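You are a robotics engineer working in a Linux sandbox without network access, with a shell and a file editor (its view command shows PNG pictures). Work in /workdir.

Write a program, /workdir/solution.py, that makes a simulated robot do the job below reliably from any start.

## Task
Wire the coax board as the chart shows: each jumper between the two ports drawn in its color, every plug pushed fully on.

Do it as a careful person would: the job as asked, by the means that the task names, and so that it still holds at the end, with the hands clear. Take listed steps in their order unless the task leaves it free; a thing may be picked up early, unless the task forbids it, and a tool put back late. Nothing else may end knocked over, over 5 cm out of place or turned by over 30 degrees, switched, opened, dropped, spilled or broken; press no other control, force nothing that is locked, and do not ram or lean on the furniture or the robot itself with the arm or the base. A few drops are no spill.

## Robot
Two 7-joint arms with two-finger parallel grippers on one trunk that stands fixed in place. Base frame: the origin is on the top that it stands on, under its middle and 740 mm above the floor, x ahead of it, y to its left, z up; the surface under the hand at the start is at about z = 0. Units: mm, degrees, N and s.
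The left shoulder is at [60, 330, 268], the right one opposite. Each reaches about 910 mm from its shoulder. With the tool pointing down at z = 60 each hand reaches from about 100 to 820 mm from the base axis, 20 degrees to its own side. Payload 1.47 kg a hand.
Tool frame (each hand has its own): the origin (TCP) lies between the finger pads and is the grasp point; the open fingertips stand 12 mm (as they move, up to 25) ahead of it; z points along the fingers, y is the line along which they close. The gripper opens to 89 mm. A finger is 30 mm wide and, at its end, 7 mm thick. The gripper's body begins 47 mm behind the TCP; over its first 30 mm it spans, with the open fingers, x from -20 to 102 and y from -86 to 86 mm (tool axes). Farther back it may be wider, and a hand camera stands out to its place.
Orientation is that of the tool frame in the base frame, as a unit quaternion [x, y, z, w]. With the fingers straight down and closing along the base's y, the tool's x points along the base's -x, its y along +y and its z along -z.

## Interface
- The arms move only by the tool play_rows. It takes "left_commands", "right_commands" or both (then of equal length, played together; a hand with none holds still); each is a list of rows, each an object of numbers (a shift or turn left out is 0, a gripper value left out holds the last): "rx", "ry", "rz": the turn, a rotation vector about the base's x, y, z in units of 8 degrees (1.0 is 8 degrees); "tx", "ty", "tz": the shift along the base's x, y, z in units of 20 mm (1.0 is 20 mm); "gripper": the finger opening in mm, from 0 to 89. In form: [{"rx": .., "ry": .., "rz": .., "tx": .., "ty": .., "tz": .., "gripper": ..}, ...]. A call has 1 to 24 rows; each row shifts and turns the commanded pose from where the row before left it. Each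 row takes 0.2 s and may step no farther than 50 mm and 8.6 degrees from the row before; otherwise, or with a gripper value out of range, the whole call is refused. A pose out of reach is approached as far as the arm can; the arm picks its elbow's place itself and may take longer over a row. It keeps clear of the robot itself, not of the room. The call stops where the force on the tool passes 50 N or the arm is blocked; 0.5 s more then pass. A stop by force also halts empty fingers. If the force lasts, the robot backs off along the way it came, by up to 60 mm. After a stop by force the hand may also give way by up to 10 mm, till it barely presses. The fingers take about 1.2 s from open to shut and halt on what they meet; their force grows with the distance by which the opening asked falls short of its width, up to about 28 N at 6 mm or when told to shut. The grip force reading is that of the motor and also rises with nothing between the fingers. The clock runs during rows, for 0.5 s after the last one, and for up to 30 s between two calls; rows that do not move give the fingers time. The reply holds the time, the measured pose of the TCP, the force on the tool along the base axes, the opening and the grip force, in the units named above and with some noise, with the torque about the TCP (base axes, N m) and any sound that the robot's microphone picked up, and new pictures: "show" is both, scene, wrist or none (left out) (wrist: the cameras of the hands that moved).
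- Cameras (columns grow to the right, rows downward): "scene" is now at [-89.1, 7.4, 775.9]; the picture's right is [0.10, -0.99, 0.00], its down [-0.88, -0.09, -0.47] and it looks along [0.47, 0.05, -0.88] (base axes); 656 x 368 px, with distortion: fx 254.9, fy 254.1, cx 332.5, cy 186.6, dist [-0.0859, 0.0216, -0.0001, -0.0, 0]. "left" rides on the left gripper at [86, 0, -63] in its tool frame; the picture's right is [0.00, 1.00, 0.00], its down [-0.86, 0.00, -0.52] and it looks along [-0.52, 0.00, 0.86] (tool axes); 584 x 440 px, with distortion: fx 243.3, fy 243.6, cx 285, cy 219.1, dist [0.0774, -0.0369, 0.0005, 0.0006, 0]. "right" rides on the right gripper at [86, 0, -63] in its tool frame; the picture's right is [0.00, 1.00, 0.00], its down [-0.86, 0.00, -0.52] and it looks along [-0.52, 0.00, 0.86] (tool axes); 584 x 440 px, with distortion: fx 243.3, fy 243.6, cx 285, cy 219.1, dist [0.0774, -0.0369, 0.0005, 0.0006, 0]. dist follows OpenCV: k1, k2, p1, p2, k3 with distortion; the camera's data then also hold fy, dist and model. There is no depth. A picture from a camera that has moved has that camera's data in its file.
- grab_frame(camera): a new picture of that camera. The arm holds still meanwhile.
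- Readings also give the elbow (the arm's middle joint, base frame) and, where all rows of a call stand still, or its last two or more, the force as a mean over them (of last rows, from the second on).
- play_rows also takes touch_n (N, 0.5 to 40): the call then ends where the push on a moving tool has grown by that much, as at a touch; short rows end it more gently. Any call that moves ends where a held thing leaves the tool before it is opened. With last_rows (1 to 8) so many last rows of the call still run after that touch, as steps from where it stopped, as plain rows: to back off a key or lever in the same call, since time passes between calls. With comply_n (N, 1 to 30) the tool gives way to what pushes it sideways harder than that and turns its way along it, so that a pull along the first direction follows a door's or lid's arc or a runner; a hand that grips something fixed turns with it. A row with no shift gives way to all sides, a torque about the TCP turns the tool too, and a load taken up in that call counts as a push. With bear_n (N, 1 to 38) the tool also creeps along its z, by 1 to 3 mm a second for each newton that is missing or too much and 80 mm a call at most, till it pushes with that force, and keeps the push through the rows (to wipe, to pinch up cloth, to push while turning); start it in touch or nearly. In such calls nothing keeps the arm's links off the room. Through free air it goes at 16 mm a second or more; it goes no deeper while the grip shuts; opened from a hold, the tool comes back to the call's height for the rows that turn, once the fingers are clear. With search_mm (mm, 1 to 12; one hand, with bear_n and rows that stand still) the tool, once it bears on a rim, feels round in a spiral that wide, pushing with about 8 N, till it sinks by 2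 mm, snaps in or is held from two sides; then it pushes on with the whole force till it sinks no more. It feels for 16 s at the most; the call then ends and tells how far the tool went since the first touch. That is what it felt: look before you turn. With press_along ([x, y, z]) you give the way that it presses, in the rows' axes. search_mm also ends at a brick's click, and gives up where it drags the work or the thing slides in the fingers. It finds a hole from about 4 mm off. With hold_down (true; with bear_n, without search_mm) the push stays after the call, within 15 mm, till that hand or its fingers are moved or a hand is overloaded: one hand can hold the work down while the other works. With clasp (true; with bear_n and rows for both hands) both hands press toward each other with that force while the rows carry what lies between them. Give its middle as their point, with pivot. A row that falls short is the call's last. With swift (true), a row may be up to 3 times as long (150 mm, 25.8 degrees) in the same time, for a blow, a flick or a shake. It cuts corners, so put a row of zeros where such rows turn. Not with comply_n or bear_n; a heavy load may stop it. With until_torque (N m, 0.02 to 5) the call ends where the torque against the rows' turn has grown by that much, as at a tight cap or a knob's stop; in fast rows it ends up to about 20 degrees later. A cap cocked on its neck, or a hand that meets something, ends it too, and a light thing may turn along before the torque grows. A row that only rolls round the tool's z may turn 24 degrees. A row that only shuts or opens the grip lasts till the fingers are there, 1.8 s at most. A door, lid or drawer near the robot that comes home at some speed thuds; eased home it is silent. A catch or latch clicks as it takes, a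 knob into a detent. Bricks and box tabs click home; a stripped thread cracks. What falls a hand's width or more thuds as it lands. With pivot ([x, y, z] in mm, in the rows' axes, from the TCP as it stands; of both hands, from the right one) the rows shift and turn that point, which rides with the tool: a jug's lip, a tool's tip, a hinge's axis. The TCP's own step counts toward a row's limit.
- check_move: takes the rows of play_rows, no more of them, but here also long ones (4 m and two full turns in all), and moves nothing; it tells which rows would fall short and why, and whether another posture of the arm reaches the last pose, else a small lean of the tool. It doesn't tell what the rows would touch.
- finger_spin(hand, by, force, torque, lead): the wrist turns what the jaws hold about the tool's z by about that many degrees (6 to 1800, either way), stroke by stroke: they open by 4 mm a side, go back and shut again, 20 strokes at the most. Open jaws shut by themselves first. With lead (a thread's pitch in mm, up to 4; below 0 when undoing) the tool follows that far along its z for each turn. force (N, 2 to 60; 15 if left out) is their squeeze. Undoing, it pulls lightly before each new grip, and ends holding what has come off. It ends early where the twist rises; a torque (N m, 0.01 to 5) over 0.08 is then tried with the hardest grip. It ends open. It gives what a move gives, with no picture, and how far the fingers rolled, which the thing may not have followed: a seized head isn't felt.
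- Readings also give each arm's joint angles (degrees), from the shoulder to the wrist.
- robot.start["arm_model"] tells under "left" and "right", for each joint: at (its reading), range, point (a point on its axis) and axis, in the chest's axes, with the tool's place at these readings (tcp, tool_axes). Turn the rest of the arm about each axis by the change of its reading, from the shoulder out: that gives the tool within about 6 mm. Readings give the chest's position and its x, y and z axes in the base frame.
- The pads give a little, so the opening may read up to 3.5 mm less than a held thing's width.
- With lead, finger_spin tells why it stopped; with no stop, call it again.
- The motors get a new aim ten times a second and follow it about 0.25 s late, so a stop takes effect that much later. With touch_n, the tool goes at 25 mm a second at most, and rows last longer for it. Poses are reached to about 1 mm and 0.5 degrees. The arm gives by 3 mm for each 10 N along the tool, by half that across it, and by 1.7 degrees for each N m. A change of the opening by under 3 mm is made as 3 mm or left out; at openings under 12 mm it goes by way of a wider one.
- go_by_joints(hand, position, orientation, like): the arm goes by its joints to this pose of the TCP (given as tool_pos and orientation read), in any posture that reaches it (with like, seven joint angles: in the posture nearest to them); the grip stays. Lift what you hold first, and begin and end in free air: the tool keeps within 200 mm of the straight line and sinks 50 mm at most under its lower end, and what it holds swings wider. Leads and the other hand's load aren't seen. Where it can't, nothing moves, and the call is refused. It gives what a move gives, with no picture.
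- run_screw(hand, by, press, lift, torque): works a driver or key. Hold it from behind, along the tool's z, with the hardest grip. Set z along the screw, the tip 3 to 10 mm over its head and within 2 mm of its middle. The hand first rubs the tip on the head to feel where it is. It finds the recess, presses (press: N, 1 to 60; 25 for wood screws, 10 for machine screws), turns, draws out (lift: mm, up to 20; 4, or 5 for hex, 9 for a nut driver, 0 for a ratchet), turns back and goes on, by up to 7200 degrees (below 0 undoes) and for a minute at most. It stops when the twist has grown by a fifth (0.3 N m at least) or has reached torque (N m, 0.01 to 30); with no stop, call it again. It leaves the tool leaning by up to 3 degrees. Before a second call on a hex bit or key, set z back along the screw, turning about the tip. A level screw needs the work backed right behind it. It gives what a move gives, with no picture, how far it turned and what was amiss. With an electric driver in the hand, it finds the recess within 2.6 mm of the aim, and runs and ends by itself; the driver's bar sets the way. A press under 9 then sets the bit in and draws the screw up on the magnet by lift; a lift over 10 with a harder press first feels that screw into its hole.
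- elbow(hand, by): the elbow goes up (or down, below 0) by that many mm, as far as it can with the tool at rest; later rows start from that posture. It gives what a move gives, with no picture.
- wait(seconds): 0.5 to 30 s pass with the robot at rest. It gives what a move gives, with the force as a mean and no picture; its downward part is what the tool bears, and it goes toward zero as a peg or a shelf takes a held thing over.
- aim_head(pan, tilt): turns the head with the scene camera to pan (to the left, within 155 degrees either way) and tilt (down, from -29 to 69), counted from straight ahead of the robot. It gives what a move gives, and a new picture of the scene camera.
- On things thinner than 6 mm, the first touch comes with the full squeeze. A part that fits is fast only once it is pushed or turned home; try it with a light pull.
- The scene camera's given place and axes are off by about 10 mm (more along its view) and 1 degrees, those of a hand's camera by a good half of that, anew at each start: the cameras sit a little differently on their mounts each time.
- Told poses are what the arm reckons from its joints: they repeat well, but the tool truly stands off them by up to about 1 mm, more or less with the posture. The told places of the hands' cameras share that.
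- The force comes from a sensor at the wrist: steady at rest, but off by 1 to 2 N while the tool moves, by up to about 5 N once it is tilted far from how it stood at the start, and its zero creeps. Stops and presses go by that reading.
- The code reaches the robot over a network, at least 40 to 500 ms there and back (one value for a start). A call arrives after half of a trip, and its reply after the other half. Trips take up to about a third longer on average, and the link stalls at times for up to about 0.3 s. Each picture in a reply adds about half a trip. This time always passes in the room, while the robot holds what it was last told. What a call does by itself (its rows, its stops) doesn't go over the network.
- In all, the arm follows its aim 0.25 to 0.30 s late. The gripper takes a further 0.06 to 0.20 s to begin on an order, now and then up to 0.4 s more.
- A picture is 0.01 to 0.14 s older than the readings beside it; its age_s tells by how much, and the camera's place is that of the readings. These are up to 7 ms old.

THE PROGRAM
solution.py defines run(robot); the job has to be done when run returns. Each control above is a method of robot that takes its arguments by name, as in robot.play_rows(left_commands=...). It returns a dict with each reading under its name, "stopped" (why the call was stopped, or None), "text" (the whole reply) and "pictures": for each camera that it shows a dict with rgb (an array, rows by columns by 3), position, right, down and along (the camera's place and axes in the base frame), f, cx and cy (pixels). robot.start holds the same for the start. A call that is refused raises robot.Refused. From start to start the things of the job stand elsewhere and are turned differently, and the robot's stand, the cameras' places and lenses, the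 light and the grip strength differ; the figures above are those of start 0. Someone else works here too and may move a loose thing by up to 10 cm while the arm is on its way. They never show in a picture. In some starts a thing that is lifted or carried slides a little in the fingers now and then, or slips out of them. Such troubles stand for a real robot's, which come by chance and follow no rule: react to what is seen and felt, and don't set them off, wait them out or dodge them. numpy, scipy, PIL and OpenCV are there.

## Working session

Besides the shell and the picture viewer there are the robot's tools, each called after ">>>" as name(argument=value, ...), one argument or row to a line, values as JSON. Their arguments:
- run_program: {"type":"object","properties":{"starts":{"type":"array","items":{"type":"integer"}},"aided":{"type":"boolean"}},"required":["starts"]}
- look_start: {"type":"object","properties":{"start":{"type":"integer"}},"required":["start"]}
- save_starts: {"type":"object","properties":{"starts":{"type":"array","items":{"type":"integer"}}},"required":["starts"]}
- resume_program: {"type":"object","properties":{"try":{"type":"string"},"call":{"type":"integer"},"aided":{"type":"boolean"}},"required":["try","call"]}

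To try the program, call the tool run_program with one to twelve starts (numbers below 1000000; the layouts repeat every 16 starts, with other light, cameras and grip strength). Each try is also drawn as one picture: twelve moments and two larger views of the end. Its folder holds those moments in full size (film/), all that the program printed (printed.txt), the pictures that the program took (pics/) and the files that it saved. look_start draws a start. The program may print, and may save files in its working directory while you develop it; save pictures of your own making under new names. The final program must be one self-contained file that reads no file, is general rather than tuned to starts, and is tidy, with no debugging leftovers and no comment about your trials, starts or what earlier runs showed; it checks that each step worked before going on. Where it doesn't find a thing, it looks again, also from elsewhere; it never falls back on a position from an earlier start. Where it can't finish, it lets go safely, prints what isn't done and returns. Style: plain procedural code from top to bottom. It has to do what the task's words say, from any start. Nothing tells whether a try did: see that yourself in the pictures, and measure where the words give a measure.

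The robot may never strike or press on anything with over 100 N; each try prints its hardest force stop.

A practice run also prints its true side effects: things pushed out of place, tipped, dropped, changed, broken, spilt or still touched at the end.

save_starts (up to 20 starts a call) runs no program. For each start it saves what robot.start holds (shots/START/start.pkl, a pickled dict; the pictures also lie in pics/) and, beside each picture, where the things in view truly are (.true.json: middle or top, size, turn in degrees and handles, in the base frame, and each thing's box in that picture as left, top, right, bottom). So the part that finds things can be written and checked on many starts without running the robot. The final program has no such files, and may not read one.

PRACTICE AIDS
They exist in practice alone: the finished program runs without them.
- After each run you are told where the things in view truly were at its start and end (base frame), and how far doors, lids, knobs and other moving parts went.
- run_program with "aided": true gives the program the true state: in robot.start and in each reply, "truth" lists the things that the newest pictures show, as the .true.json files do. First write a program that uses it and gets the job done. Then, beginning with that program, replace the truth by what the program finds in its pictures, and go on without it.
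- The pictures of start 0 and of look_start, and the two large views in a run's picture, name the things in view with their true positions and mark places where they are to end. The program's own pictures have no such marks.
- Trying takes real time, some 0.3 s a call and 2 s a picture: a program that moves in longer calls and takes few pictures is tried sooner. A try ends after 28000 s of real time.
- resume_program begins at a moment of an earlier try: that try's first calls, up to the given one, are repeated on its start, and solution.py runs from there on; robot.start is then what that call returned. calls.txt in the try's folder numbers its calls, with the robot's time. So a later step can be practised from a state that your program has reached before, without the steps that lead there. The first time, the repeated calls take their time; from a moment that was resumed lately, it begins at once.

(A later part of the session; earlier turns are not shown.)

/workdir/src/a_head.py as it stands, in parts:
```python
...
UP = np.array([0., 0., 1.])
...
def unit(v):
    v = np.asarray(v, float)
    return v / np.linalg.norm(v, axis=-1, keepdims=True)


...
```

```bash
cd /workdir; cat src/g_pick.py src/h_hand.py src/i_push.py src/z_run.py
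```

```text
# ---------------------------------------------------------------- picking a jumper up

def search_table(colour):
    """Looks over the table till a plug of the colour shows; yields its place."""
    spots = [('right', -40, -330), ('left', 0, 330), ('left', 0, 0), ('left', -130, 300), ('right', -120, -230),
             ('left', 140, 330), ('right', 120, -330), ('left', 0, 540), ('right', 0, -480)]
    if bot.side.get(colour) == 'left':
        spots.insert(0, spots.pop(1))
    doubtful = []
    for hand, x, y in spots:
        park(OTHER[hand])
        try:
            view = look_at(hand, on_board([x, y, 0]), (420, 360), range(0, 360, 30), (-15, 0))
        except Trouble:
            continue
        tag('survey ' + colour)
        for name in TINTS:
            for plug in lying_plugs(view, name):
                if any(length(plug.middle[:2] - top[:2]) < 45 for top in on_board(PORTS[sorted(bot.seated)])):
                    continue
                if plug.match > .68:
                    bot.side[name] = 'left' if in_board(plug.middle)[1] > 0 else 'right'
                if name == colour and plug.match > .68:
                    yield plug.middle
                elif name == colour:
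                    doubtful.append(plug)
    for plug in plainest(doubtful)[:4]:
        yield plug.middle


def look_twice(hand, target):
    """Two close pictures of a place, taken a step apart."""
    options, costs = [], []
    for distance, tilt in ((200, -10), (200, 10), (230, 30), (230, -35)):
        for yaw in range(0, 360, 30):
            pose, step = view_pose(target, distance, yaw, tilt), 40 * toward(yaw + 90)
            options.append([shifted(pose, step), shifted(pose, -step)])
            costs.append(.03 * abs(tilt + 10))
    chosen = options[reach(hand, options, costs, 89)]
    first = look(hand)
    tag('close')
    move(hand, chosen[1], speed=40)
    return [first, look(hand)]


def clutter(view, likes, plug):
    """How much of other cables and plugs lies where the fingers would take a plug."""
    aside = unit(np.cross(plug.axis, UP))
    area = grid(plug.mouth + 2 * plug.axis - 22 * aside - 3 * UP, 2 * plug.axis, 2 * aside, 18, 23)
    return np.mean([np.nan_to_num(sample(view, like, area))[:, np.abs(np.arange(23) - 11) > 5].mean() for like in likes])


def table_grasp(plug, yaw, tilt):
    """The pose in which the finger ends straddle a lying plug, just clear of what it lies on."""
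    sine, cosine = np.sin(np.radians(tilt)), np.cos(np.radians(tilt))
    depth = 25 * cosine + 15.5 * abs(sine) - 6
    line = depth * np.array([sine, 0, cosine]) + np.arange(-45, 45)[:, None] * [cosine, 0, -sine]
    between = line[(np.abs(line[:, 0]) < 15.5) & (line[:, 2] < 25)].mean(0)
    return pose_with(between, plug.mouth + 18 * plug.axis, (yaw, tilt, 0))


def note_held(hand, plug, ready):
    """Remembers how a plug sits in a hand, and whether it can be pushed on like that."""
    pose = pose_of(hand)
    flat = axes_of(pose) * [1, 0, 1]
    bot.held[hand] = SimpleNamespace(mouth=(plug.mouth - pose[:3]) @ flat, axis=unit(plug.axis @ flat), ready=ready, port=None)


def holds_plug(hand):
    return 11.5 < bot.now[hand + '_width'] < 17.5


def pick_at(hand, colour, place):
    """Takes a lying plug of the colour near a place. Tells whether there was one to take."""
    for _ in range(3):
        views = look_twice(hand, place)
        tag('close ' + colour)
        plugs = [plug for plug in plugs_in(views, colour, place, 190) if plug.match > .55 and abs(plug.axis[2]) < .7]
        note('close', colour, [(p.middle, p.axis, round(p.match, 2), round(p.fit, 2)) for p in plugs])
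        if not plugs:
            return False
        likes = [likeness(views[1], name) for name in TINTS]
        options, costs, choices = [], [], []
        for plug in plugs:
            crowd = 250 * clutter(views[1], likes, plug) + .02 * length(plug.middle - place)
            for flipped in (0, 1):
                for tilt in (0, 20, -20, 35, -35, 48, -48):
                    grasp = table_grasp(plug, bearing(plug.axis) + 180 * (1 - flipped), tilt)
                    options.append([backed(grasp, 75), grasp, backed(grasp, 50)])
                    costs.append(crowd + .08 * abs(tilt) + bot.tried.get(tuple(np.round(plug.middle / 20)), 0))
                    choices.append(plug)
        index = reach(hand, options, costs, 24)
        plug, angles = choices[index], options[index][1][3:5]
        view = look(hand)
        tag('pregrasp')
        again = fit_plug([view], [likeness(view, colour)], plug, holds=((UP, 0, 3), (UP, 30, 3)))
        note('pregrasp', angles, again.middle - plug.middle, again.match, again.fit)
        place = plug.middle
        if again.match < .4 or length(again.middle - plug.middle) > 5:
            continue
        bot.tried[tuple(np.round(plug.middle / 20))] = bot.tried.get(tuple(np.round(plug.middle / 20)), 0) + 6
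        grasp = table_grasp(again, *angles)
        move(hand, backed(grasp, 20))
        play({hand: rows_through(hand, [backed(grasp, back) for back in (15, 10, 6, 3, 0)])}, touch_n=7)
        short = pose_of(hand)[2] - grasp[2]
        if bot.now['stopped']:
            move(hand, backed(pose_of(hand), 1))
        if short < 3.5:
            grip(hand, 0)
            note('picked', short, bot.now[hand + '_width'], bot.now[hand + '_finger_force'])
            if holds_plug(hand):
                note_held(hand, again, False)
                return True
            grip(hand, 26)
        move(hand, backed(grasp, 75))
    return False


def pick_up(colour):
    """Gets one plug of a lying jumper into a hand."""
    for place in search_table(colour):
        for hand in sorted(HANDS, key=lambda hand: length(place - bot.arms[hand].points[0])):
            try:
                park(OTHER[hand])
                if pick_at(hand, colour, place):
                    return
                break
            except Trouble as trouble:
                note('pick', hand, trouble)
                withdraw(hand)
    raise Trouble('the jumper was not found or could not be taken')


# ---------------------------------------------------------------- from hand to hand

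def free_spot():
    """A place over bare table between the arms, where a plug can hang with room for a hand."""
    spots = on_board(grid(np.array([-100, -500, 45]), (10, 0, 0), (0, 10, 0), 25, 22).reshape(-1, 3))
    clear = room_gaps(spots, 0)
    left, right = (length(spots[:, :2] - bot.arms[hand].points[0, :2]) for hand in HANDS)
    best = np.argmax(clear.clip(0, 160) - (left - 540).clip(0) - (325 - right).clip(0) - .1 * left)
    spot = np.r_[spots[best, :2], 70 + (150 - clear[best]).clip(0) / 2]
    return spot + min(bot.attempt, 3) * bot.random.uniform((-15, -15, 0), (15, 15, 15))


def own_side(hand):
    """The bearing from the free spot on which a hand keeps out of the other's way."""
    return 80 if hand == 'left' else -80


def hang_offset(hand, angles):
    """Where the free plug hangs from the tool's origin, when a hand holds the other plug."""
    axes, held = axes_of([0, 0, 0, *angles]), bot.held[hand]
    axis = axes @ held.axis
    outward = unit(axes[:, 0] * [1, 1, 0]) * np.sign(held.axis[0])
    return axes @ held.mouth + 19 * axis + 75 * outward - (318 - 45 * axis[2]) * UP


def holder_poses(hand, spot):
    """Poses from which the free plug hangs at the spot, with the holding hand leaning to its own side; and their costs."""
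    flipped, poses, costs = bot.held[hand].axis[0] > 0, [], []
    for tilt in (25, 8):
        for turn in (0, -25, 25, -50, 50):
            angles = own_side(hand) + turn + 180 * flipped, -tilt if flipped else tilt, 0
            poses.append(np.r_[spot - hang_offset(hand, angles), angles])
            costs.append(.06 * abs(turn) + .1 * (25 - tilt))
    return zip(poses, costs)


def carry_to_spot(hand, spot):
    """Lifts the jumper clear of everything and lets it hang over the spot."""
    now, options, costs = pose_of(hand), [], []
    for goal, cost in holder_poses(hand, spot):
        for radius in (0, 260, 340):
            first, middle, last = round_base(hand, (now, goal), 470, radius)
            options.append({hand: [backed(now, 50), np.r_[first[:2], max(now[2], 200), now[3], now[4] / 2, 0],
                                   np.r_[first, now[3], 0, 0], np.r_[middle, now[3], 0, 0], np.r_[last, goal[3:]], goal]})
            costs.append(cost)
    travel(plan(options, costs, hanging=(3, 5), free=(1, 2, 3))[1], 32)
    raise_elbow(hand)


def cable_balls(holder, plug_place):
    top = pose_of(holder)[:3]
    return [(*(plug_place + (top - plug_place) * [k ** 3, k ** 3, k]), 14) for k in np.arange(0, .9, .08)]


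def hang_views(hand, holder, target, distance):
    """Two pictures of a hanging plug, from the hand's own side and with the bare table behind it."""
    options, costs = [], []
    for turn in range(-75, 76, 15):
        for arc, tilt in ((30, 20), (-30, 20), (20, 30), (-20, 30)):
            yaws = own_side(hand) + turn + arc * np.linspace(-1, 1, 5)
            options.append([view_pose(target, distance, yaw, tilt, tilt - 25) for yaw in yaws])
            sights = np.array([[target - d * (toward(yaw) + .67 * UP) for d in np.arange(0, 1.5 * target[2], 15)]
                               for yaw in yaws[[0, -1]]])
            costs.append(.015 * abs(turn) - .1 * abs(arc) + 3 * (room_gaps(sights, 0).min(1) < 22).sum())
    bot.loose = cable_balls(holder, target)
    try:
        chosen = options[reach(hand, options, costs, 89)]
    finally:
        bot.loose = []
    bot.now = bot.robot.wait(seconds=1.5)
    if not holds_plug(holder):
        raise Trouble('the jumper slipped from the hand')
    first = look(hand)
    tag('hang1')
    move(hand, *chosen[1:], speed=40)
    return [first, look(hand)], chosen[2][3]


def hold_pose(plug, yaw):
    """The pose in which a hand holds an upright plug for pushing it on."""
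    lean = Rotation.align_vectors([plug.axis], [UP])[0].as_matrix()
    axes = lean @ axes_of([0, 0, 0, yaw, HOLD_TILT, 0])
    return pose_from(plug.mouth - axes @ HOLD_MOUTH, axes)


def near_hanging(hand, plug, cable, yaw):
    """Brings the open hand near a hanging plug, from a side on which the cable is not in its way."""
    yaws = yaw + np.arange(-90, 91, 15)
    grasps = [hold_pose(plug, yaw) for yaw in yaws]
    options = [{hand: [shifted(pose, 55 * toward(yaw) + 25 * UP), pose, shifted(pose, 40 * UP)]} for yaw, pose in zip(yaws, grasps)]
    balls = hand_balls(46)[8:]
    gaps = np.array([ball_gaps((cable - pose[:3]) @ axes_of(pose), 0, balls[:, :3], balls[:, 3]).min() for pose in grasps])
    index, corners = plan(options, .02 * np.abs(yaws - own_side(hand)) + 8 * np.exp(-gaps / 6), 46)
    note('near', yaws[index], gaps[index].round())
    travel({hand: corners[hand][:2]}, 35, 46)
    return yaws[index]


def take_hanging(hand, colour):
    """Takes the plug that hangs from the other hand."""
    holder = OTHER[hand]
    target = pose_of(holder)[:3] + hang_offset(holder, pose_of(holder)[3:])
    distance, lifts = 200, 0
    for _ in range(5):
        views, yaw = hang_views(hand, holder, target, distance)
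        tag('hang2')
        likes = [likeness(view, colour) for view in views]
        plugs = plugs_in(views, colour, target, 130)
        note('hang', hand, target, pose_of(holder), [(p.middle, p.axis, round(p.match, 2), round(p.fit, 2)) for p in plugs])
        if not plugs or plugs[0].mouth[2] < 15:
            if lifts < 2:
                move(holder, shifted(pose_of(holder), 30 * UP), speed=10)
                target, lifts = target + 30 * UP, lifts + 1
            distance = 230
            continue
        plug, distance = plugs[0], 190
        far, target = length(plug.middle - target) > 55, plug.middle
        if far:
            continue
        yaw = near_hanging(hand, plug, cable_above(views, likes, plug), yaw)
        view = look(hand)
        tag('hang3')
        again = fit_plug(views + [view], likes + [likeness(view, colour)], plug)
        note('hang3', again.middle - plug.middle, again.axis, again.match, again.fit)
        if again.fit < .6 or length(again.middle - plug.middle) > 2:
            continue
        grasp = hold_pose(again, yaw)
        move(hand, shifted(grasp, 25 * toward(yaw)), grasp, speed=12)
        look(hand); tag('open ' + colour)
        grip(hand, 0)
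        note('took', bot.now[hand + '_width'], bot.now[hand + '_finger_force'])
        if holds_plug(hand):
            note_held(hand, again, True)
            look(hand); tag('held ' + colour)
            return
        grip(hand, 46)
        move(hand, shifted(grasp, 55 * toward(yaw) + 25 * UP))
    raise Trouble('the hanging plug could not be taken')


def let_hang(hand, spot):
    """The other hand rises, this one sinks and lets go: its plug then hangs over the spot."""
    keeper, now, options, costs = OTHER[hand], pose_of(hand), [], []
    low, flipped = pose_of(keeper), bot.held[hand].axis[0] > 0
    for top, cost in holder_poses(keeper, spot):
        for turn, tilt in ((0, 30), (-30, 30), (30, 30), (-45, 15), (45, 15)):
            away = own_side(hand) + turn
            angles = away + 180 * flipped, -tilt if flipped else tilt, 0
            end = np.r_[spot + 55 * toward(away) + 55 * UP, angles]
            options.append({
                hand: [now, np.r_[spot + 105 * toward(away) + 180 * UP, angles], end, shifted(end, 70 * toward(away))],
                keeper: [shifted(low, 50 * UP), np.r_[spot + 90 * toward(top[3]) + 170 * UP, top[3:]], top, top]})
            costs.append(cost)
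    corners = plan(options, costs, free=(1,))[1]
    travel({h: c[:4] for h, c in corners.items()}, 30)
    if not holds_plug(keeper):
        raise Trouble('the plug slipped from the hand')
    grip(hand, 60)
    bot.held[hand] = None
    move(hand, corners[hand][4], speed=20)
    raise_elbow(keeper)


# ---------------------------------------------------------------- pushing the plugs on

def port_pose(hand, port, yaw, mouth_z, lean=0):
    """The pose in which the held plug stands upright over a port, with its mouth at that height."""
    held = bot.held[hand]
    tilt = np.degrees(np.arctan2(-held.axis[0], -held.axis[2]))
    return pose_with(held.mouth, on_board([*PORTS[port, :2], mouth_z], bot.boards[hand]), (yaw, tilt - lean, 0))


def roomy_yaws(hand, port):
    """The few bearings from which a hand has most room at a port."""
    yaws, balls = own_side(hand) + np.arange(-120, 121, 15), hand_balls(26)
    poses = np.array([port_pose(hand, port, yaw, SEATED_Z) for yaw in yaws])
    gaps = room_gaps(poses[:, None, :3] + balls[:, :3] @ axes_of(poses).transpose(0, 2, 1), balls[:, 3])
    cost = np.exp(-gaps / 12).sum(1) + .02 * np.abs(yaws - own_side(hand)) + 99 * (gaps.min(1) < 0)
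    return yaws[np.argsort(cost)[:7]]


def carry_to_ports(ports, spot):
    """Both hands bring their plugs just over the two ports. Returns each hand's port."""
    options, choices = [], []
    for pair in (dict(zip(HANDS, ports)), dict(zip(HANDS, ports[::-1]))):
        ways = {}
        for hand, port in pair.items():
            now, ways[hand] = pose_of(hand), []
            for yaw in roomy_yaws(hand, port):
                over = port_pose(hand, port, yaw, 68)
                ways[hand].append([shifted(now, 50 * UP * (now[2] < 200)),
                                   np.r_[spot[:2] + 80 * toward(own_side(hand))[:2], 275, now[3], over[4:]],
                                   np.r_[over[:2] + 20 * toward(yaw)[:2], 275, over[3:]], over,
                                   port_pose(hand, port, yaw, SEATED_Z)])
        options += [{'left': left, 'right': right} for left in ways['left'] for right in ways['right']]
        choices += [pair] * (len(options) - len(choices))
    index, corners = plan(options, width=26, free=(1, 2))
    note('ports', choices[index], corners['left'][-1], corners['right'][-1])
    travel({hand: c[:4] for hand, c in corners.items()}, 32)
    travel({hand: c[3:5] for hand, c in corners.items()}, 20)
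    return choices[index]


def press(hand, force, **settings):
    """Pushes straight down with a force. Tells whether the plug snapped home."""
    reply = play({hand: [{}] * (3 if settings else 12)}, bear_n=force, press_along=[0, 0, -1], **settings)
    note('push', hand, force, settings, pose_of(hand)[:3] + axes_of(pose_of(hand)) @ HOLD_MOUTH, pose_of(hand)[3:], bot.now[hand + '_width'], reply.get('heard'), reply['text'].split('first touch:')[-1][:20])
    look(hand); tag('pushed')
    return 'snap' in str(reply.get('heard'))


def press_collar(hand, port):
    """Presses a plug that stands part way on its port by its collar, where the fingers cannot slide."""
    top, yaw = on_board([*PORTS[port, :2], SEATED_Z + 47], bot.boards[hand]), pose_of(hand)[3]
    grip(hand, 24)
    move(hand, pose_with((0, 0, 25), top, (yaw, 25, 0)), speed=10)
    grip(hand, 6)
    return press(hand, 38)


def push_on(hand, port):
    """Feels the held plug onto its port and pushes till it snaps home."""
    look(hand); tag('over')
    yaw, held = pose_of(hand)[3], bot.held[hand]
    for search, lean in ((5, 1), (9, 4)):
        above = port_pose(hand, port, yaw, 54, lean)
        move(hand, np.r_[pose_of(hand)[:2], above[2], pose_of(hand)[3:]], above, speed=8)
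        held.port = port
        snapped = press(hand, FIRST_PUSH, search_mm=search)
        sunk = above[2] - pose_of(hand)[2]
        if not snapped and 8 < sunk < 14:
            snapped = FIRST_PUSH > 20 and press(hand, 38) or press_collar(hand, port)
        if snapped:
            bot.seated.add(port)
            return
        if not holds_plug(hand):
            break
    held.ready = False
    raise Trouble('the plug does not go on ' + PORT_NAMES[port])


def pull_off(hand):
    """Draws a held plug up off its port."""
    held = bot.held[hand]
    move(hand, shifted(pose_of(hand), 30 * UP), speed=4)
    bot.seated.discard(held.port)
    held.port = None


def regroup():
    """After a mishap: takes stock of what the hands still hold and gets them clear of the board."""
    for hand in HANDS:
        if bot.held[hand] is None or not holds_plug(hand):
            withdraw(hand)
        elif bot.held[hand].port is not None:
            pull_off(hand)
    if all(bot.held.values()) and max(pose_of(hand)[2] for hand in HANDS) < 230:
        lifts = {hand: [shifted(pose_of(hand), 40 * UP), np.r_[pose_of(hand)[:2], 250, pose_of(hand)[3], 20, 0]] for hand in HANDS}
        travel(plan([lifts], free=(1,))[1], 20)
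    for hand in HANDS:
        if bot.held[hand] is None:
            park(hand)


def wire(colour, ports, spot):
    """Takes a jumper to its ports, going on from what the hands hold."""
    if not any(bot.held.values()):
        pick_up(colour)
    for hand in HANDS:
        if bot.held[hand] is None:
            carry_to_spot(OTHER[hand], spot)
            take_hanging(hand, colour)
    for hand in HANDS:
        if not bot.held[hand].ready:
            let_hang(hand, spot)
            take_hanging(hand, colour)
    port_of = carry_to_ports(ports, spot)
    for hand in HANDS:
        push_on(hand, port_of[hand])
    for hand in HANDS:
        withdraw(hand)
        look(hand); tag('left it ' + colour)


def run(robot):
    bot.robot, bot.now, bot.head = robot, robot.start, robot.start['pictures']['scene']['position']
    bot.arms = {hand: build_arm(robot.start, hand) for hand in HANDS}
    bot.fix, bot.white = {hand: np.zeros(6) for hand in HANDS}, {hand: np.zeros(2) for hand in HANDS}
    bot.board, bot.chart, bot.loose, bot.random = None, None, [], np.random.default_rng(0)
    bot.boards, bot.seated, bot.side, bot.tried, bot.held = {}, set(), {}, {}, dict.fromkeys(HANDS)
    bot.attempt = 0
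    find_board()
    wiring = find_chart()
    for hand in ('right', 'left'):
        calibrate(hand)
        note('cal', bot.board, bot.fix[hand][:3], np.degrees(bot.fix[hand][3:]))
        park(hand)
    bot.chart = match_chart(view_of(bot.chart_view.picture, bot.fix['right']))[1]
    for colour in sorted(wiring, key=lambda name: -PORTS[min(wiring[name]), 1]):
        for bot.attempt in range(6):
            try:
                regroup()
                wire(colour, wiring[colour], free_spot())
                break
            except Trouble as trouble:
                note('TROUBLE', colour, trouble, _tb.format_exc().count('') and [f.name for f in _tb.extract_tb(trouble.__traceback__)])
                print(colour, trouble)
        else:
            return
    regroup()
```

```bash
cd /workdir; cat dev/tail.py dev/build.sh dev/mock.py dev/mock_extra.py dev/mrun.sh dev/notes.sh dev/vt.py
```

```text
# ---- development harness
import pickle as _pk, time as _tm, traceback as _tb
np.set_printoptions(precision=2, suppress=True, linewidth=200)
LOG = dict(pics=[], notes=[], truth={}, calls=0, replies=[])
def note(*a):
    s = '[%d %.0fs] ' % (LOG['calls'], bot.now['time_s']) + ' '.join(str(x) for x in a)
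    LOG['notes'].append(s); open('notes.txt', 'a').write(s + '\n')
def tag(s): LOG['pics'][-1]['tag'] = s
class _Spy:
    def __init__(self, robot): self._r = robot; self.start = robot.start; self.Refused = robot.Refused
    def __getattr__(self, name):
        f = getattr(self._r, name)
        def g(**k):
            r = f(**k); LOG['calls'] += 1
            LOG['replies'].append((LOG['calls'], name, {a: b for a, b in k.items() if 'commands' not in a}, {a: b for a, b in r.items() if a != 'pictures'}))
            if r.get('stopped') or r.get('heard'): note(name, 'stopped:', r.get('stopped'), 'heard:', r.get('heard'))
            for c, p in (r.get('pictures') or {}).items():
                LOG['pics'].append(dict(p, cam=c, call=LOG['calls'], truth=r.get('truth'), tag='', now={a: b for a, b in bot.now.items() if a not in ('pictures', 'text', 'truth')},
                                        state={a: _pk.loads(_pk.dumps(getattr(bot, a, None))) for a in ('fix', 'board', 'boards', 'chart', 'seated', 'white', 'held')}))
            for t in r.get('truth') or []: LOG['truth'][(t['name'], tuple(np.round(np.array(t['centre']) / 5)))] = t
            return r
        return g
_run = run
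def run(robot):
    t = _tm.process_time()
    try: _run(_Spy(robot))
    except Exception: note(_tb.format_exc()); print('EXC', _tb.format_exc()[-300:])
    finally:
        LOG['start'] = {a: b for a, b in robot.start.items()}
        note('cpu', round(_tm.process_time() - t)); _pk.dump(LOG, open('log.pkl', 'wb'))
cd /workdir; cat src/[a-z]_*.py > solution.py; [ "$1" = final ] || cat dev/tail.py >> solution.py; python3 -c "import ast;ast.parse(open('solution.py').read())"
import sys,glob,pickle,time,traceback as _tb
exec(''.join(open(f).read() for f in sorted(glob.glob('/workdir/src/[a-z]_*.py'))))
np.set_printoptions(precision=0,suppress=True,linewidth=170)
LAY=pickle.load(open('/workdir/dev/layouts.pkl','rb'))
VERB=len(sys.argv)>4
def tag(s): pass
def note(*a):
    if VERB or a[0] in('TROUBLE','pick'): print('   ',W.calls,*a)
W=SimpleNamespace()
def mk(middle,axis): axis=unit(axis); return SimpleNamespace(mouth=middle-19*axis,axis=axis,middle=np.array(middle,float),match=.9,fit=.95)
def lay(c,ax):
    ax=unit([*ax[:2],0]); s=np.cross(UP,ax)
    return [mk(np.r_[c[:2],7.4]+k*23*s,ax) for k in(-1,1)]
class Robot:
    class Refused(Exception): pass
    def __init__(s,n,seed,slip):
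        s.start=pickle.load(open(f'/workdir/shots/{n}/start.pkl','rb')); s.now=dict(s.start,stopped=None,text=''); W.rng=np.random.default_rng(seed); s.slip=slip
        l=LAY[n]; W.board=l['board']; y=l['chart']['yaw']+90; W.chart=np.r_[l['chart']['centre'][:2]-97*toward(y)[:2],y]; W.calls=0; W.rows=0; W.J={}; W.colour=None; W.maxq=np.zeros((2,7)); W.mingap=99
        for c,(mid,ps) in l['J'].items():
            if mid is not None and len(ps)==2: m=(ps[0]+ps[1])/2; W.J[c]=lay(m+(W.rng.uniform(-25,25,3) if seed else 0),np.array(mid)-m)
            else: W.J[c]=lay(on_board([W.rng.uniform(-60,120),260,0],W.board),toward(W.board[2]+W.rng.uniform(60,120)))
    def wait(s,seconds): return s.now
    def go_by_joints(s,hand,position,orientation,like):
        bot.now=s.now; W.calls+=1; W.rows+=10
        if abs(s.now[hand+'_joint angles'][2])>130: raise s.Refused()
        tcp,fr=forward(bot.arms[hand],np.radians(like)[None])[:2]
        if length(tcp[0]-position)>8: print('   badlike',np.array(like),np.array(s.now[hand+'_joint angles'])); return s.now
        s.now=dict(s.now,**{hand+'_joint angles':np.array(like)}); return s.now
    def elbow(s,hand,by):
        return s.now
        bot.now=s.now; arm=bot.arms[hand]; q=joints_of(hand)[None]; W.calls+=1; W.rows+=10
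        for _ in range(400):
            tcp,fr,pts,ax,_=forward(arm,q); J=np.concatenate([np.cross(ax,tcp[:,None]-pts)/300,ax],2)[0].T; nv=np.linalg.svd(J)[2][-1]
            g=np.cross(ax[0,:3],pts[0,3]-pts[0,:3])[:,2]@nv[:3]
            q2=q+.01*np.sign(g)*nv
            if abs(g)<8 or ((q2<arm.limits[:,0]+.1)|(q2>arm.limits[:,1]-.1)).any(): break
            q=q2
        s.now=dict(s.now,**{hand+'_joint angles':np.degrees(q[0])}); return s.now
    def grab_frame(s,camera):
        p=pose_of(camera); A=axes_of(p); pic=dict(s.start['pictures'][camera]); pic.update(position=p[:3]+A@CAMERA,right=A@[0,1,0],down=A@[-.86,0,-.52],along=A@[-.52,0,.86])
        return dict(s.now,pictures={camera:pic})
    def play_rows(s,**k):
        W.calls+=1; now=dict(s.now,stopped=None,heard=None); bot.now=s.now
        for i,h in enumerate(HANDS):
            rows=k.get(h+'_commands')
            if not rows: continue
            assert len(rows)<=24; W.rows+=len(rows)+3
            p=pose_of(h); pos,A,poses=p[:3].copy(),axes_of(p),[]
            for r in rows:
                t=np.array([r.get(a,0) for a in('tx','ty','tz')])*20; w=np.array([r.get(a,0) for a in('rx','ry','rz')])*8
                assert length(t)<=50 and length(w)<=8.6,(t,w)
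                pos=pos+t; A=Rotation.from_rotvec(w,degrees=True).as_matrix()@A; poses.append(pose_from(pos,A))
                if 'gripper' in r:
                    if r['gripper']<10:
                        now[h+'_width']=14.5
                        if W.colour and not bot.held[OTHER[h]]: W.J[W.colour]=[]
                    else: now[h+'_width']=r['gripper']
            if 'bear_n' in k:
                ok=W.rng.random()>8*s.slip; poses=[shifted(p,-(13 if ok else 7)*UP)]; now['heard']='snap' if ok else None; now['stopped']='sank'
            q,miss=follow(h,np.array([poses+poses[-1:]])); tcp,fr=forward(bot.arms[h],q[0,-1:])[:2]
            if miss[0]>8: print('   miss',h,miss)
            lim=bot.arms[h].limits
            if ((q[0]<lim[:,0])|(q[0]>lim[:,1])).any(): print('   LIMIT',h,np.degrees(q[0,-1]),[f.name for f in _tb.extract_stack()][-5:-2])
            W.maxq[i]=np.maximum(W.maxq[i],np.degrees(np.abs(q[0]).max(0)))
            now[h+'_tool_pos']=poses[-1][:3]; now[h+'_orientation']=Rotation.from_matrix(axes_of(poses[-1])).as_quat(); now[h+'_joint angles']=np.degrees(q[0,-1])
            if bot.held[h] and len(rows)>3 and now[h+'_width']>10 and W.rng.random()<s.slip:
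                now[h+'_width']=0; now['stopped']='slipped'
                if not(bot.held[OTHER[h]] and now[OTHER[h]+'_width']>10): W.J[W.colour]=lay(np.r_[poses[-1][:2],0]+W.rng.uniform(-60,60,3),toward(W.rng.uniform(0,360)))
        s.now=now; return now
match_board=lambda v:(1,W.board)
match_chart=lambda v:(1,W.chart)
read_chart=lambda v,c:dict(orange=[6,12],white=[3,4],red=[2,8],blue=[1,11],green=[0,9])
fit_camera=lambda p,g:(np.r_[W.board,np.zeros(6)],np.array([5]*len(p)))
white_of=lambda v:np.zeros(2)
likeness=lambda v,c:None
clutter=lambda *a:0
def fit_plug(v,l,g,*a,**k): return mk(g.mouth+19*g.axis,g.axis)
def inview(v,p):
    u=project(v,p.middle); return 10<u[0]<574 and 10<u[1]<330 and unit(p.middle-v.place)[2]<-.45 and not behind_chart(v,p.middle)
lying_plugs=lambda v,c:[p for p in W.J[c] if inview(v,p)]
def plugs_in(views,c,near,within):
    W.colour=c
    for h in HANDS:
        if bot.held[h]:
            p=pose_of(h); return [mk(p[:3]+hang_offset(h,p[3:])+W.rng.uniform(-15,15,3)*0+np.array([8,-9,-6]),UP+np.r_[W.rng.uniform(-.12,.12,2),0])]
    return [p for p in W.J[c] if length(p.middle-near)<within and all(inview(v,p) for v in views)]
exec(open('/workdir/dev/mock_extra.py').read())
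for n in eval(sys.argv[1]):
  for seed in eval(sys.argv[2]):
    t=time.time(); r=Robot(n,seed,float(sys.argv[3]))
    try: run(r)
    except Exception: print(_tb.format_exc()[-700:])
    print(n,seed,'seated',len(bot.seated),'calls',W.calls,'sim',round(W.rows*.2),'cpu',round(time.time()-t),free_spot(),W.maxq[0],W.maxq[1],flush=True)
import os
if os.environ.get('WHY'):
    _plan,_follow,_bg=plan,follow,body_gaps
    def follow(hand,paths):
        q,miss=_follow(hand,paths); W.F.append((hand,q,miss,paths)); return q,miss
    def body_gaps(hand,p,w):
        g=_bg(hand,p,w)
        if len(g)>1: W.G.append((hand,g))
        return g
    W.F=[];W.G=[];W.said=0
    def plan(*a,**k):
        W.F=[];W.G=[]
        try: return _plan(*a,**k)
        except Trouble as t:
            if W.said!=id(W.rng) and _tb.extract_stack()[-3].name not in ('look_at','look_twice'):
                W.said=id(W.rng); print('WHY',t,[f.name for f in _tb.extract_stack()][-3:-1])
                for h in HANDS: print('  ',h,pose_of(h),np.array(bot.now[h+'_joint angles']))
                for h,q,miss,paths in W.F[:len(a[0][0])]:
                    lim=bot.arms[h].limits; sp=np.degrees(np.minimum(q-lim[:,0],lim[:,1]-q)).min(1)
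                    ok=(miss<4)&(sp>12).all(1)
                    print('  ',h,'n',len(q),'ok',ok.sum(),'miss',(miss>4).sum(),'limit hits',(sp<12).sum(0),end=' ')
                    k=(miss+(12-sp).clip(0).sum(1)).argmin(); e=length(forward(bot.arms[h],q[k])[0]-paths[k,:,:3]); st=e.argmax() if miss[k]>4 else np.minimum(q[k]-lim[:,0],lim[:,1]-q[k]).min(1).argmin(); print(round(miss[k]),st,len(e),paths[k,st],np.degrees(q[k,st]))
                for h,g in W.G[-len(a[0][0]):]:
                    n=W.F[-1][1].shape[1]
                    if len(g)%n: continue
                    pass; g=g.reshape(-1,n,g.shape[-1]); k=g.min((1,2)).argmax(); st,b=np.unravel_index(g[k].argmin(),g[k].shape)
                    print('  ',h,'gaps n',len(g),'best',g[k].min().round(),'step',st,'/',n,'ball',b)
            raise
# mrun.sh seeds slip
export OMP_NUM_THREADS=1 OPENBLAS_NUM_THREADS=1
WHY=1 python3 mock.py "range(0,16,2)" "$1" $2 > m0.txt 2>&1 &
WHY=1 python3 mock.py "range(1,16,2)" "$1" $2 > m1.txt 2>&1; wait
cat m0.txt m1.txt | grep -v "^[a-z]* [a-z]" | grep -v -e TROUBLE -e File -e "\^" -e "seated 10" | sed 's/  */ /g;s/\.//g' | cut -c1-150 | head -${3:-36}
echo troubles; cat m0.txt m1.txt | grep TROUBLE | sed 's/.*TROUBLE [a-z]* //' | sort | uniq -c; echo ok $(cat m0.txt m1.txt | grep -c "seated 10") of $(cat m0.txt m1.txt | grep -c " seated ")
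grep -v -e elbow -e "play_rows stopped.*it sank" /workdir/runs/$1/notes.txt | sed 's/np.float[0-9]*//g;s/array//g;s/  */ /g;s/\(\.[0-9]\)[0-9][0-9][0-9]*/\1/g' | cut -c1-${2:-190}
from m import *
# vt.py RUN c0 c1 cols scale [tags]
L=LOGof(sys.argv[1]); a,b=int(sys.argv[2]),int(sys.argv[3]); tags=sys.argv[6].split(',') if len(sys.argv)>6 else ['']
P=[(k,p) for k,p in enumerate(L['pics']) if a<=p['call']<=b and any(p['tag'].startswith(t) for t in tags)]
cv2.imwrite('/workdir/dev/a.png',mont([lab(u8(p['rgb']),f"{k} c{p['call']} {p['cam'][0]} {p['tag']}") for k,p in P],int(sys.argv[4]),float(sys.argv[5]))); print(len(P))
for k,p in P:
    if p['tag'].startswith(('pushed','over')): print(k,[(t['name'][0],t['centre'],t.get('tilt')) for t in p['truth'] or [] if 'plug' in t['name'] and t['centre'][2]>20 and length(np.array(t['centre'])-p['now'][p['cam']+'_tool_pos'])<45])
```

```bash
cd /workdir/dev; cat >> mock_extra.py <<'E'
cable_above=lambda v,l,p: p.mouth+42*p.axis+np.arange(15)[:,None]*12*unit(p.axis+UP)
E
time sh mrun.sh "[0,1]" 0
```

```text
WHY there is no clear way ['pick_at', 'reach']
 left [ 190 111 131 -180 -35 0] [ 26 -12 14 148 25 74 -154]
 right [ 370 -443 420 -120 0 0] [-20 -26 -0 110 0 96 100]
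 left n 99 ok 31 miss 22 limit hits [ 0 21 0 51 2 2 19] 0 0 51 [ 196 102 170 -180 -30 0] [ 27 -19 15 146 24 78 -150]
 left gaps n 26 best -10 step 92 / 95 ball 2
 27 pick left there is no clear way
WHY there is no clear way ['pick_at', 'reach']
 left [191 133 131 180 -35 0] [ 26 -15 11 150 23 75 -156]
 right [ 370 -443 420 -120 0 0] [-20 -26 -0 110 0 96 100]
 left n 96 ok 24 miss 22 limit hits [ 0 28 0 53 1 4 14] 0 34 51 [157 96 112 210 -4 0] [ 33 -41 35 167 34 54 -111]
 left gaps n 20 best -30 step 85 / 88 ball 0
 27 pick left there is no clear way
WHY there is no clear way ['wire', 'carry_to_spot']
 left [134 49 31 127 -35 0] [ 33 19 36 136 -1 63 -162]
 right [ 370 -443 420 -120 0 0] [-20 -26 -0 110 -0 96 100]
 left n 42 ok 0 miss 0 limit hits [ 0 0 0 0 0 0 42] 0 40 41 [223 -32 376 130 8 0] [ 28 -26 30 116 12 79 -175]
 left gaps n 13 best -430 step 28 / 97 ball 39
WHY there is no clear way ['wire', 'carry_to_spot']
 left [100 41 30 127 -48 0] [ 40 29 32 126 1 74 -159]
 right [ 370 -443 420 -120 0 0] [-20 -26 -0 110 -0 96 100]
 left n 42 ok 0 miss 0 limit hits [ 0 0 0 0 0 0 42] 0 42 43 [222 -31 369 130 8 0] [ 33 -25 26 117 10 78 -173]
 left gaps n 5 best -600 step 25 / 96 ball 40
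troubles
      5 there is no clear way ['run', 'wire', 'carry_to_spot', 'plan', 'plan', 'best_option']
ok 32 of 32
real	6m57.708s
user	12m21.073s
sys	0m49.583s
```

```bash
cd /workdir; sh dev/build.sh; wc -l solution.py
```

```text
1393 solution.py
```

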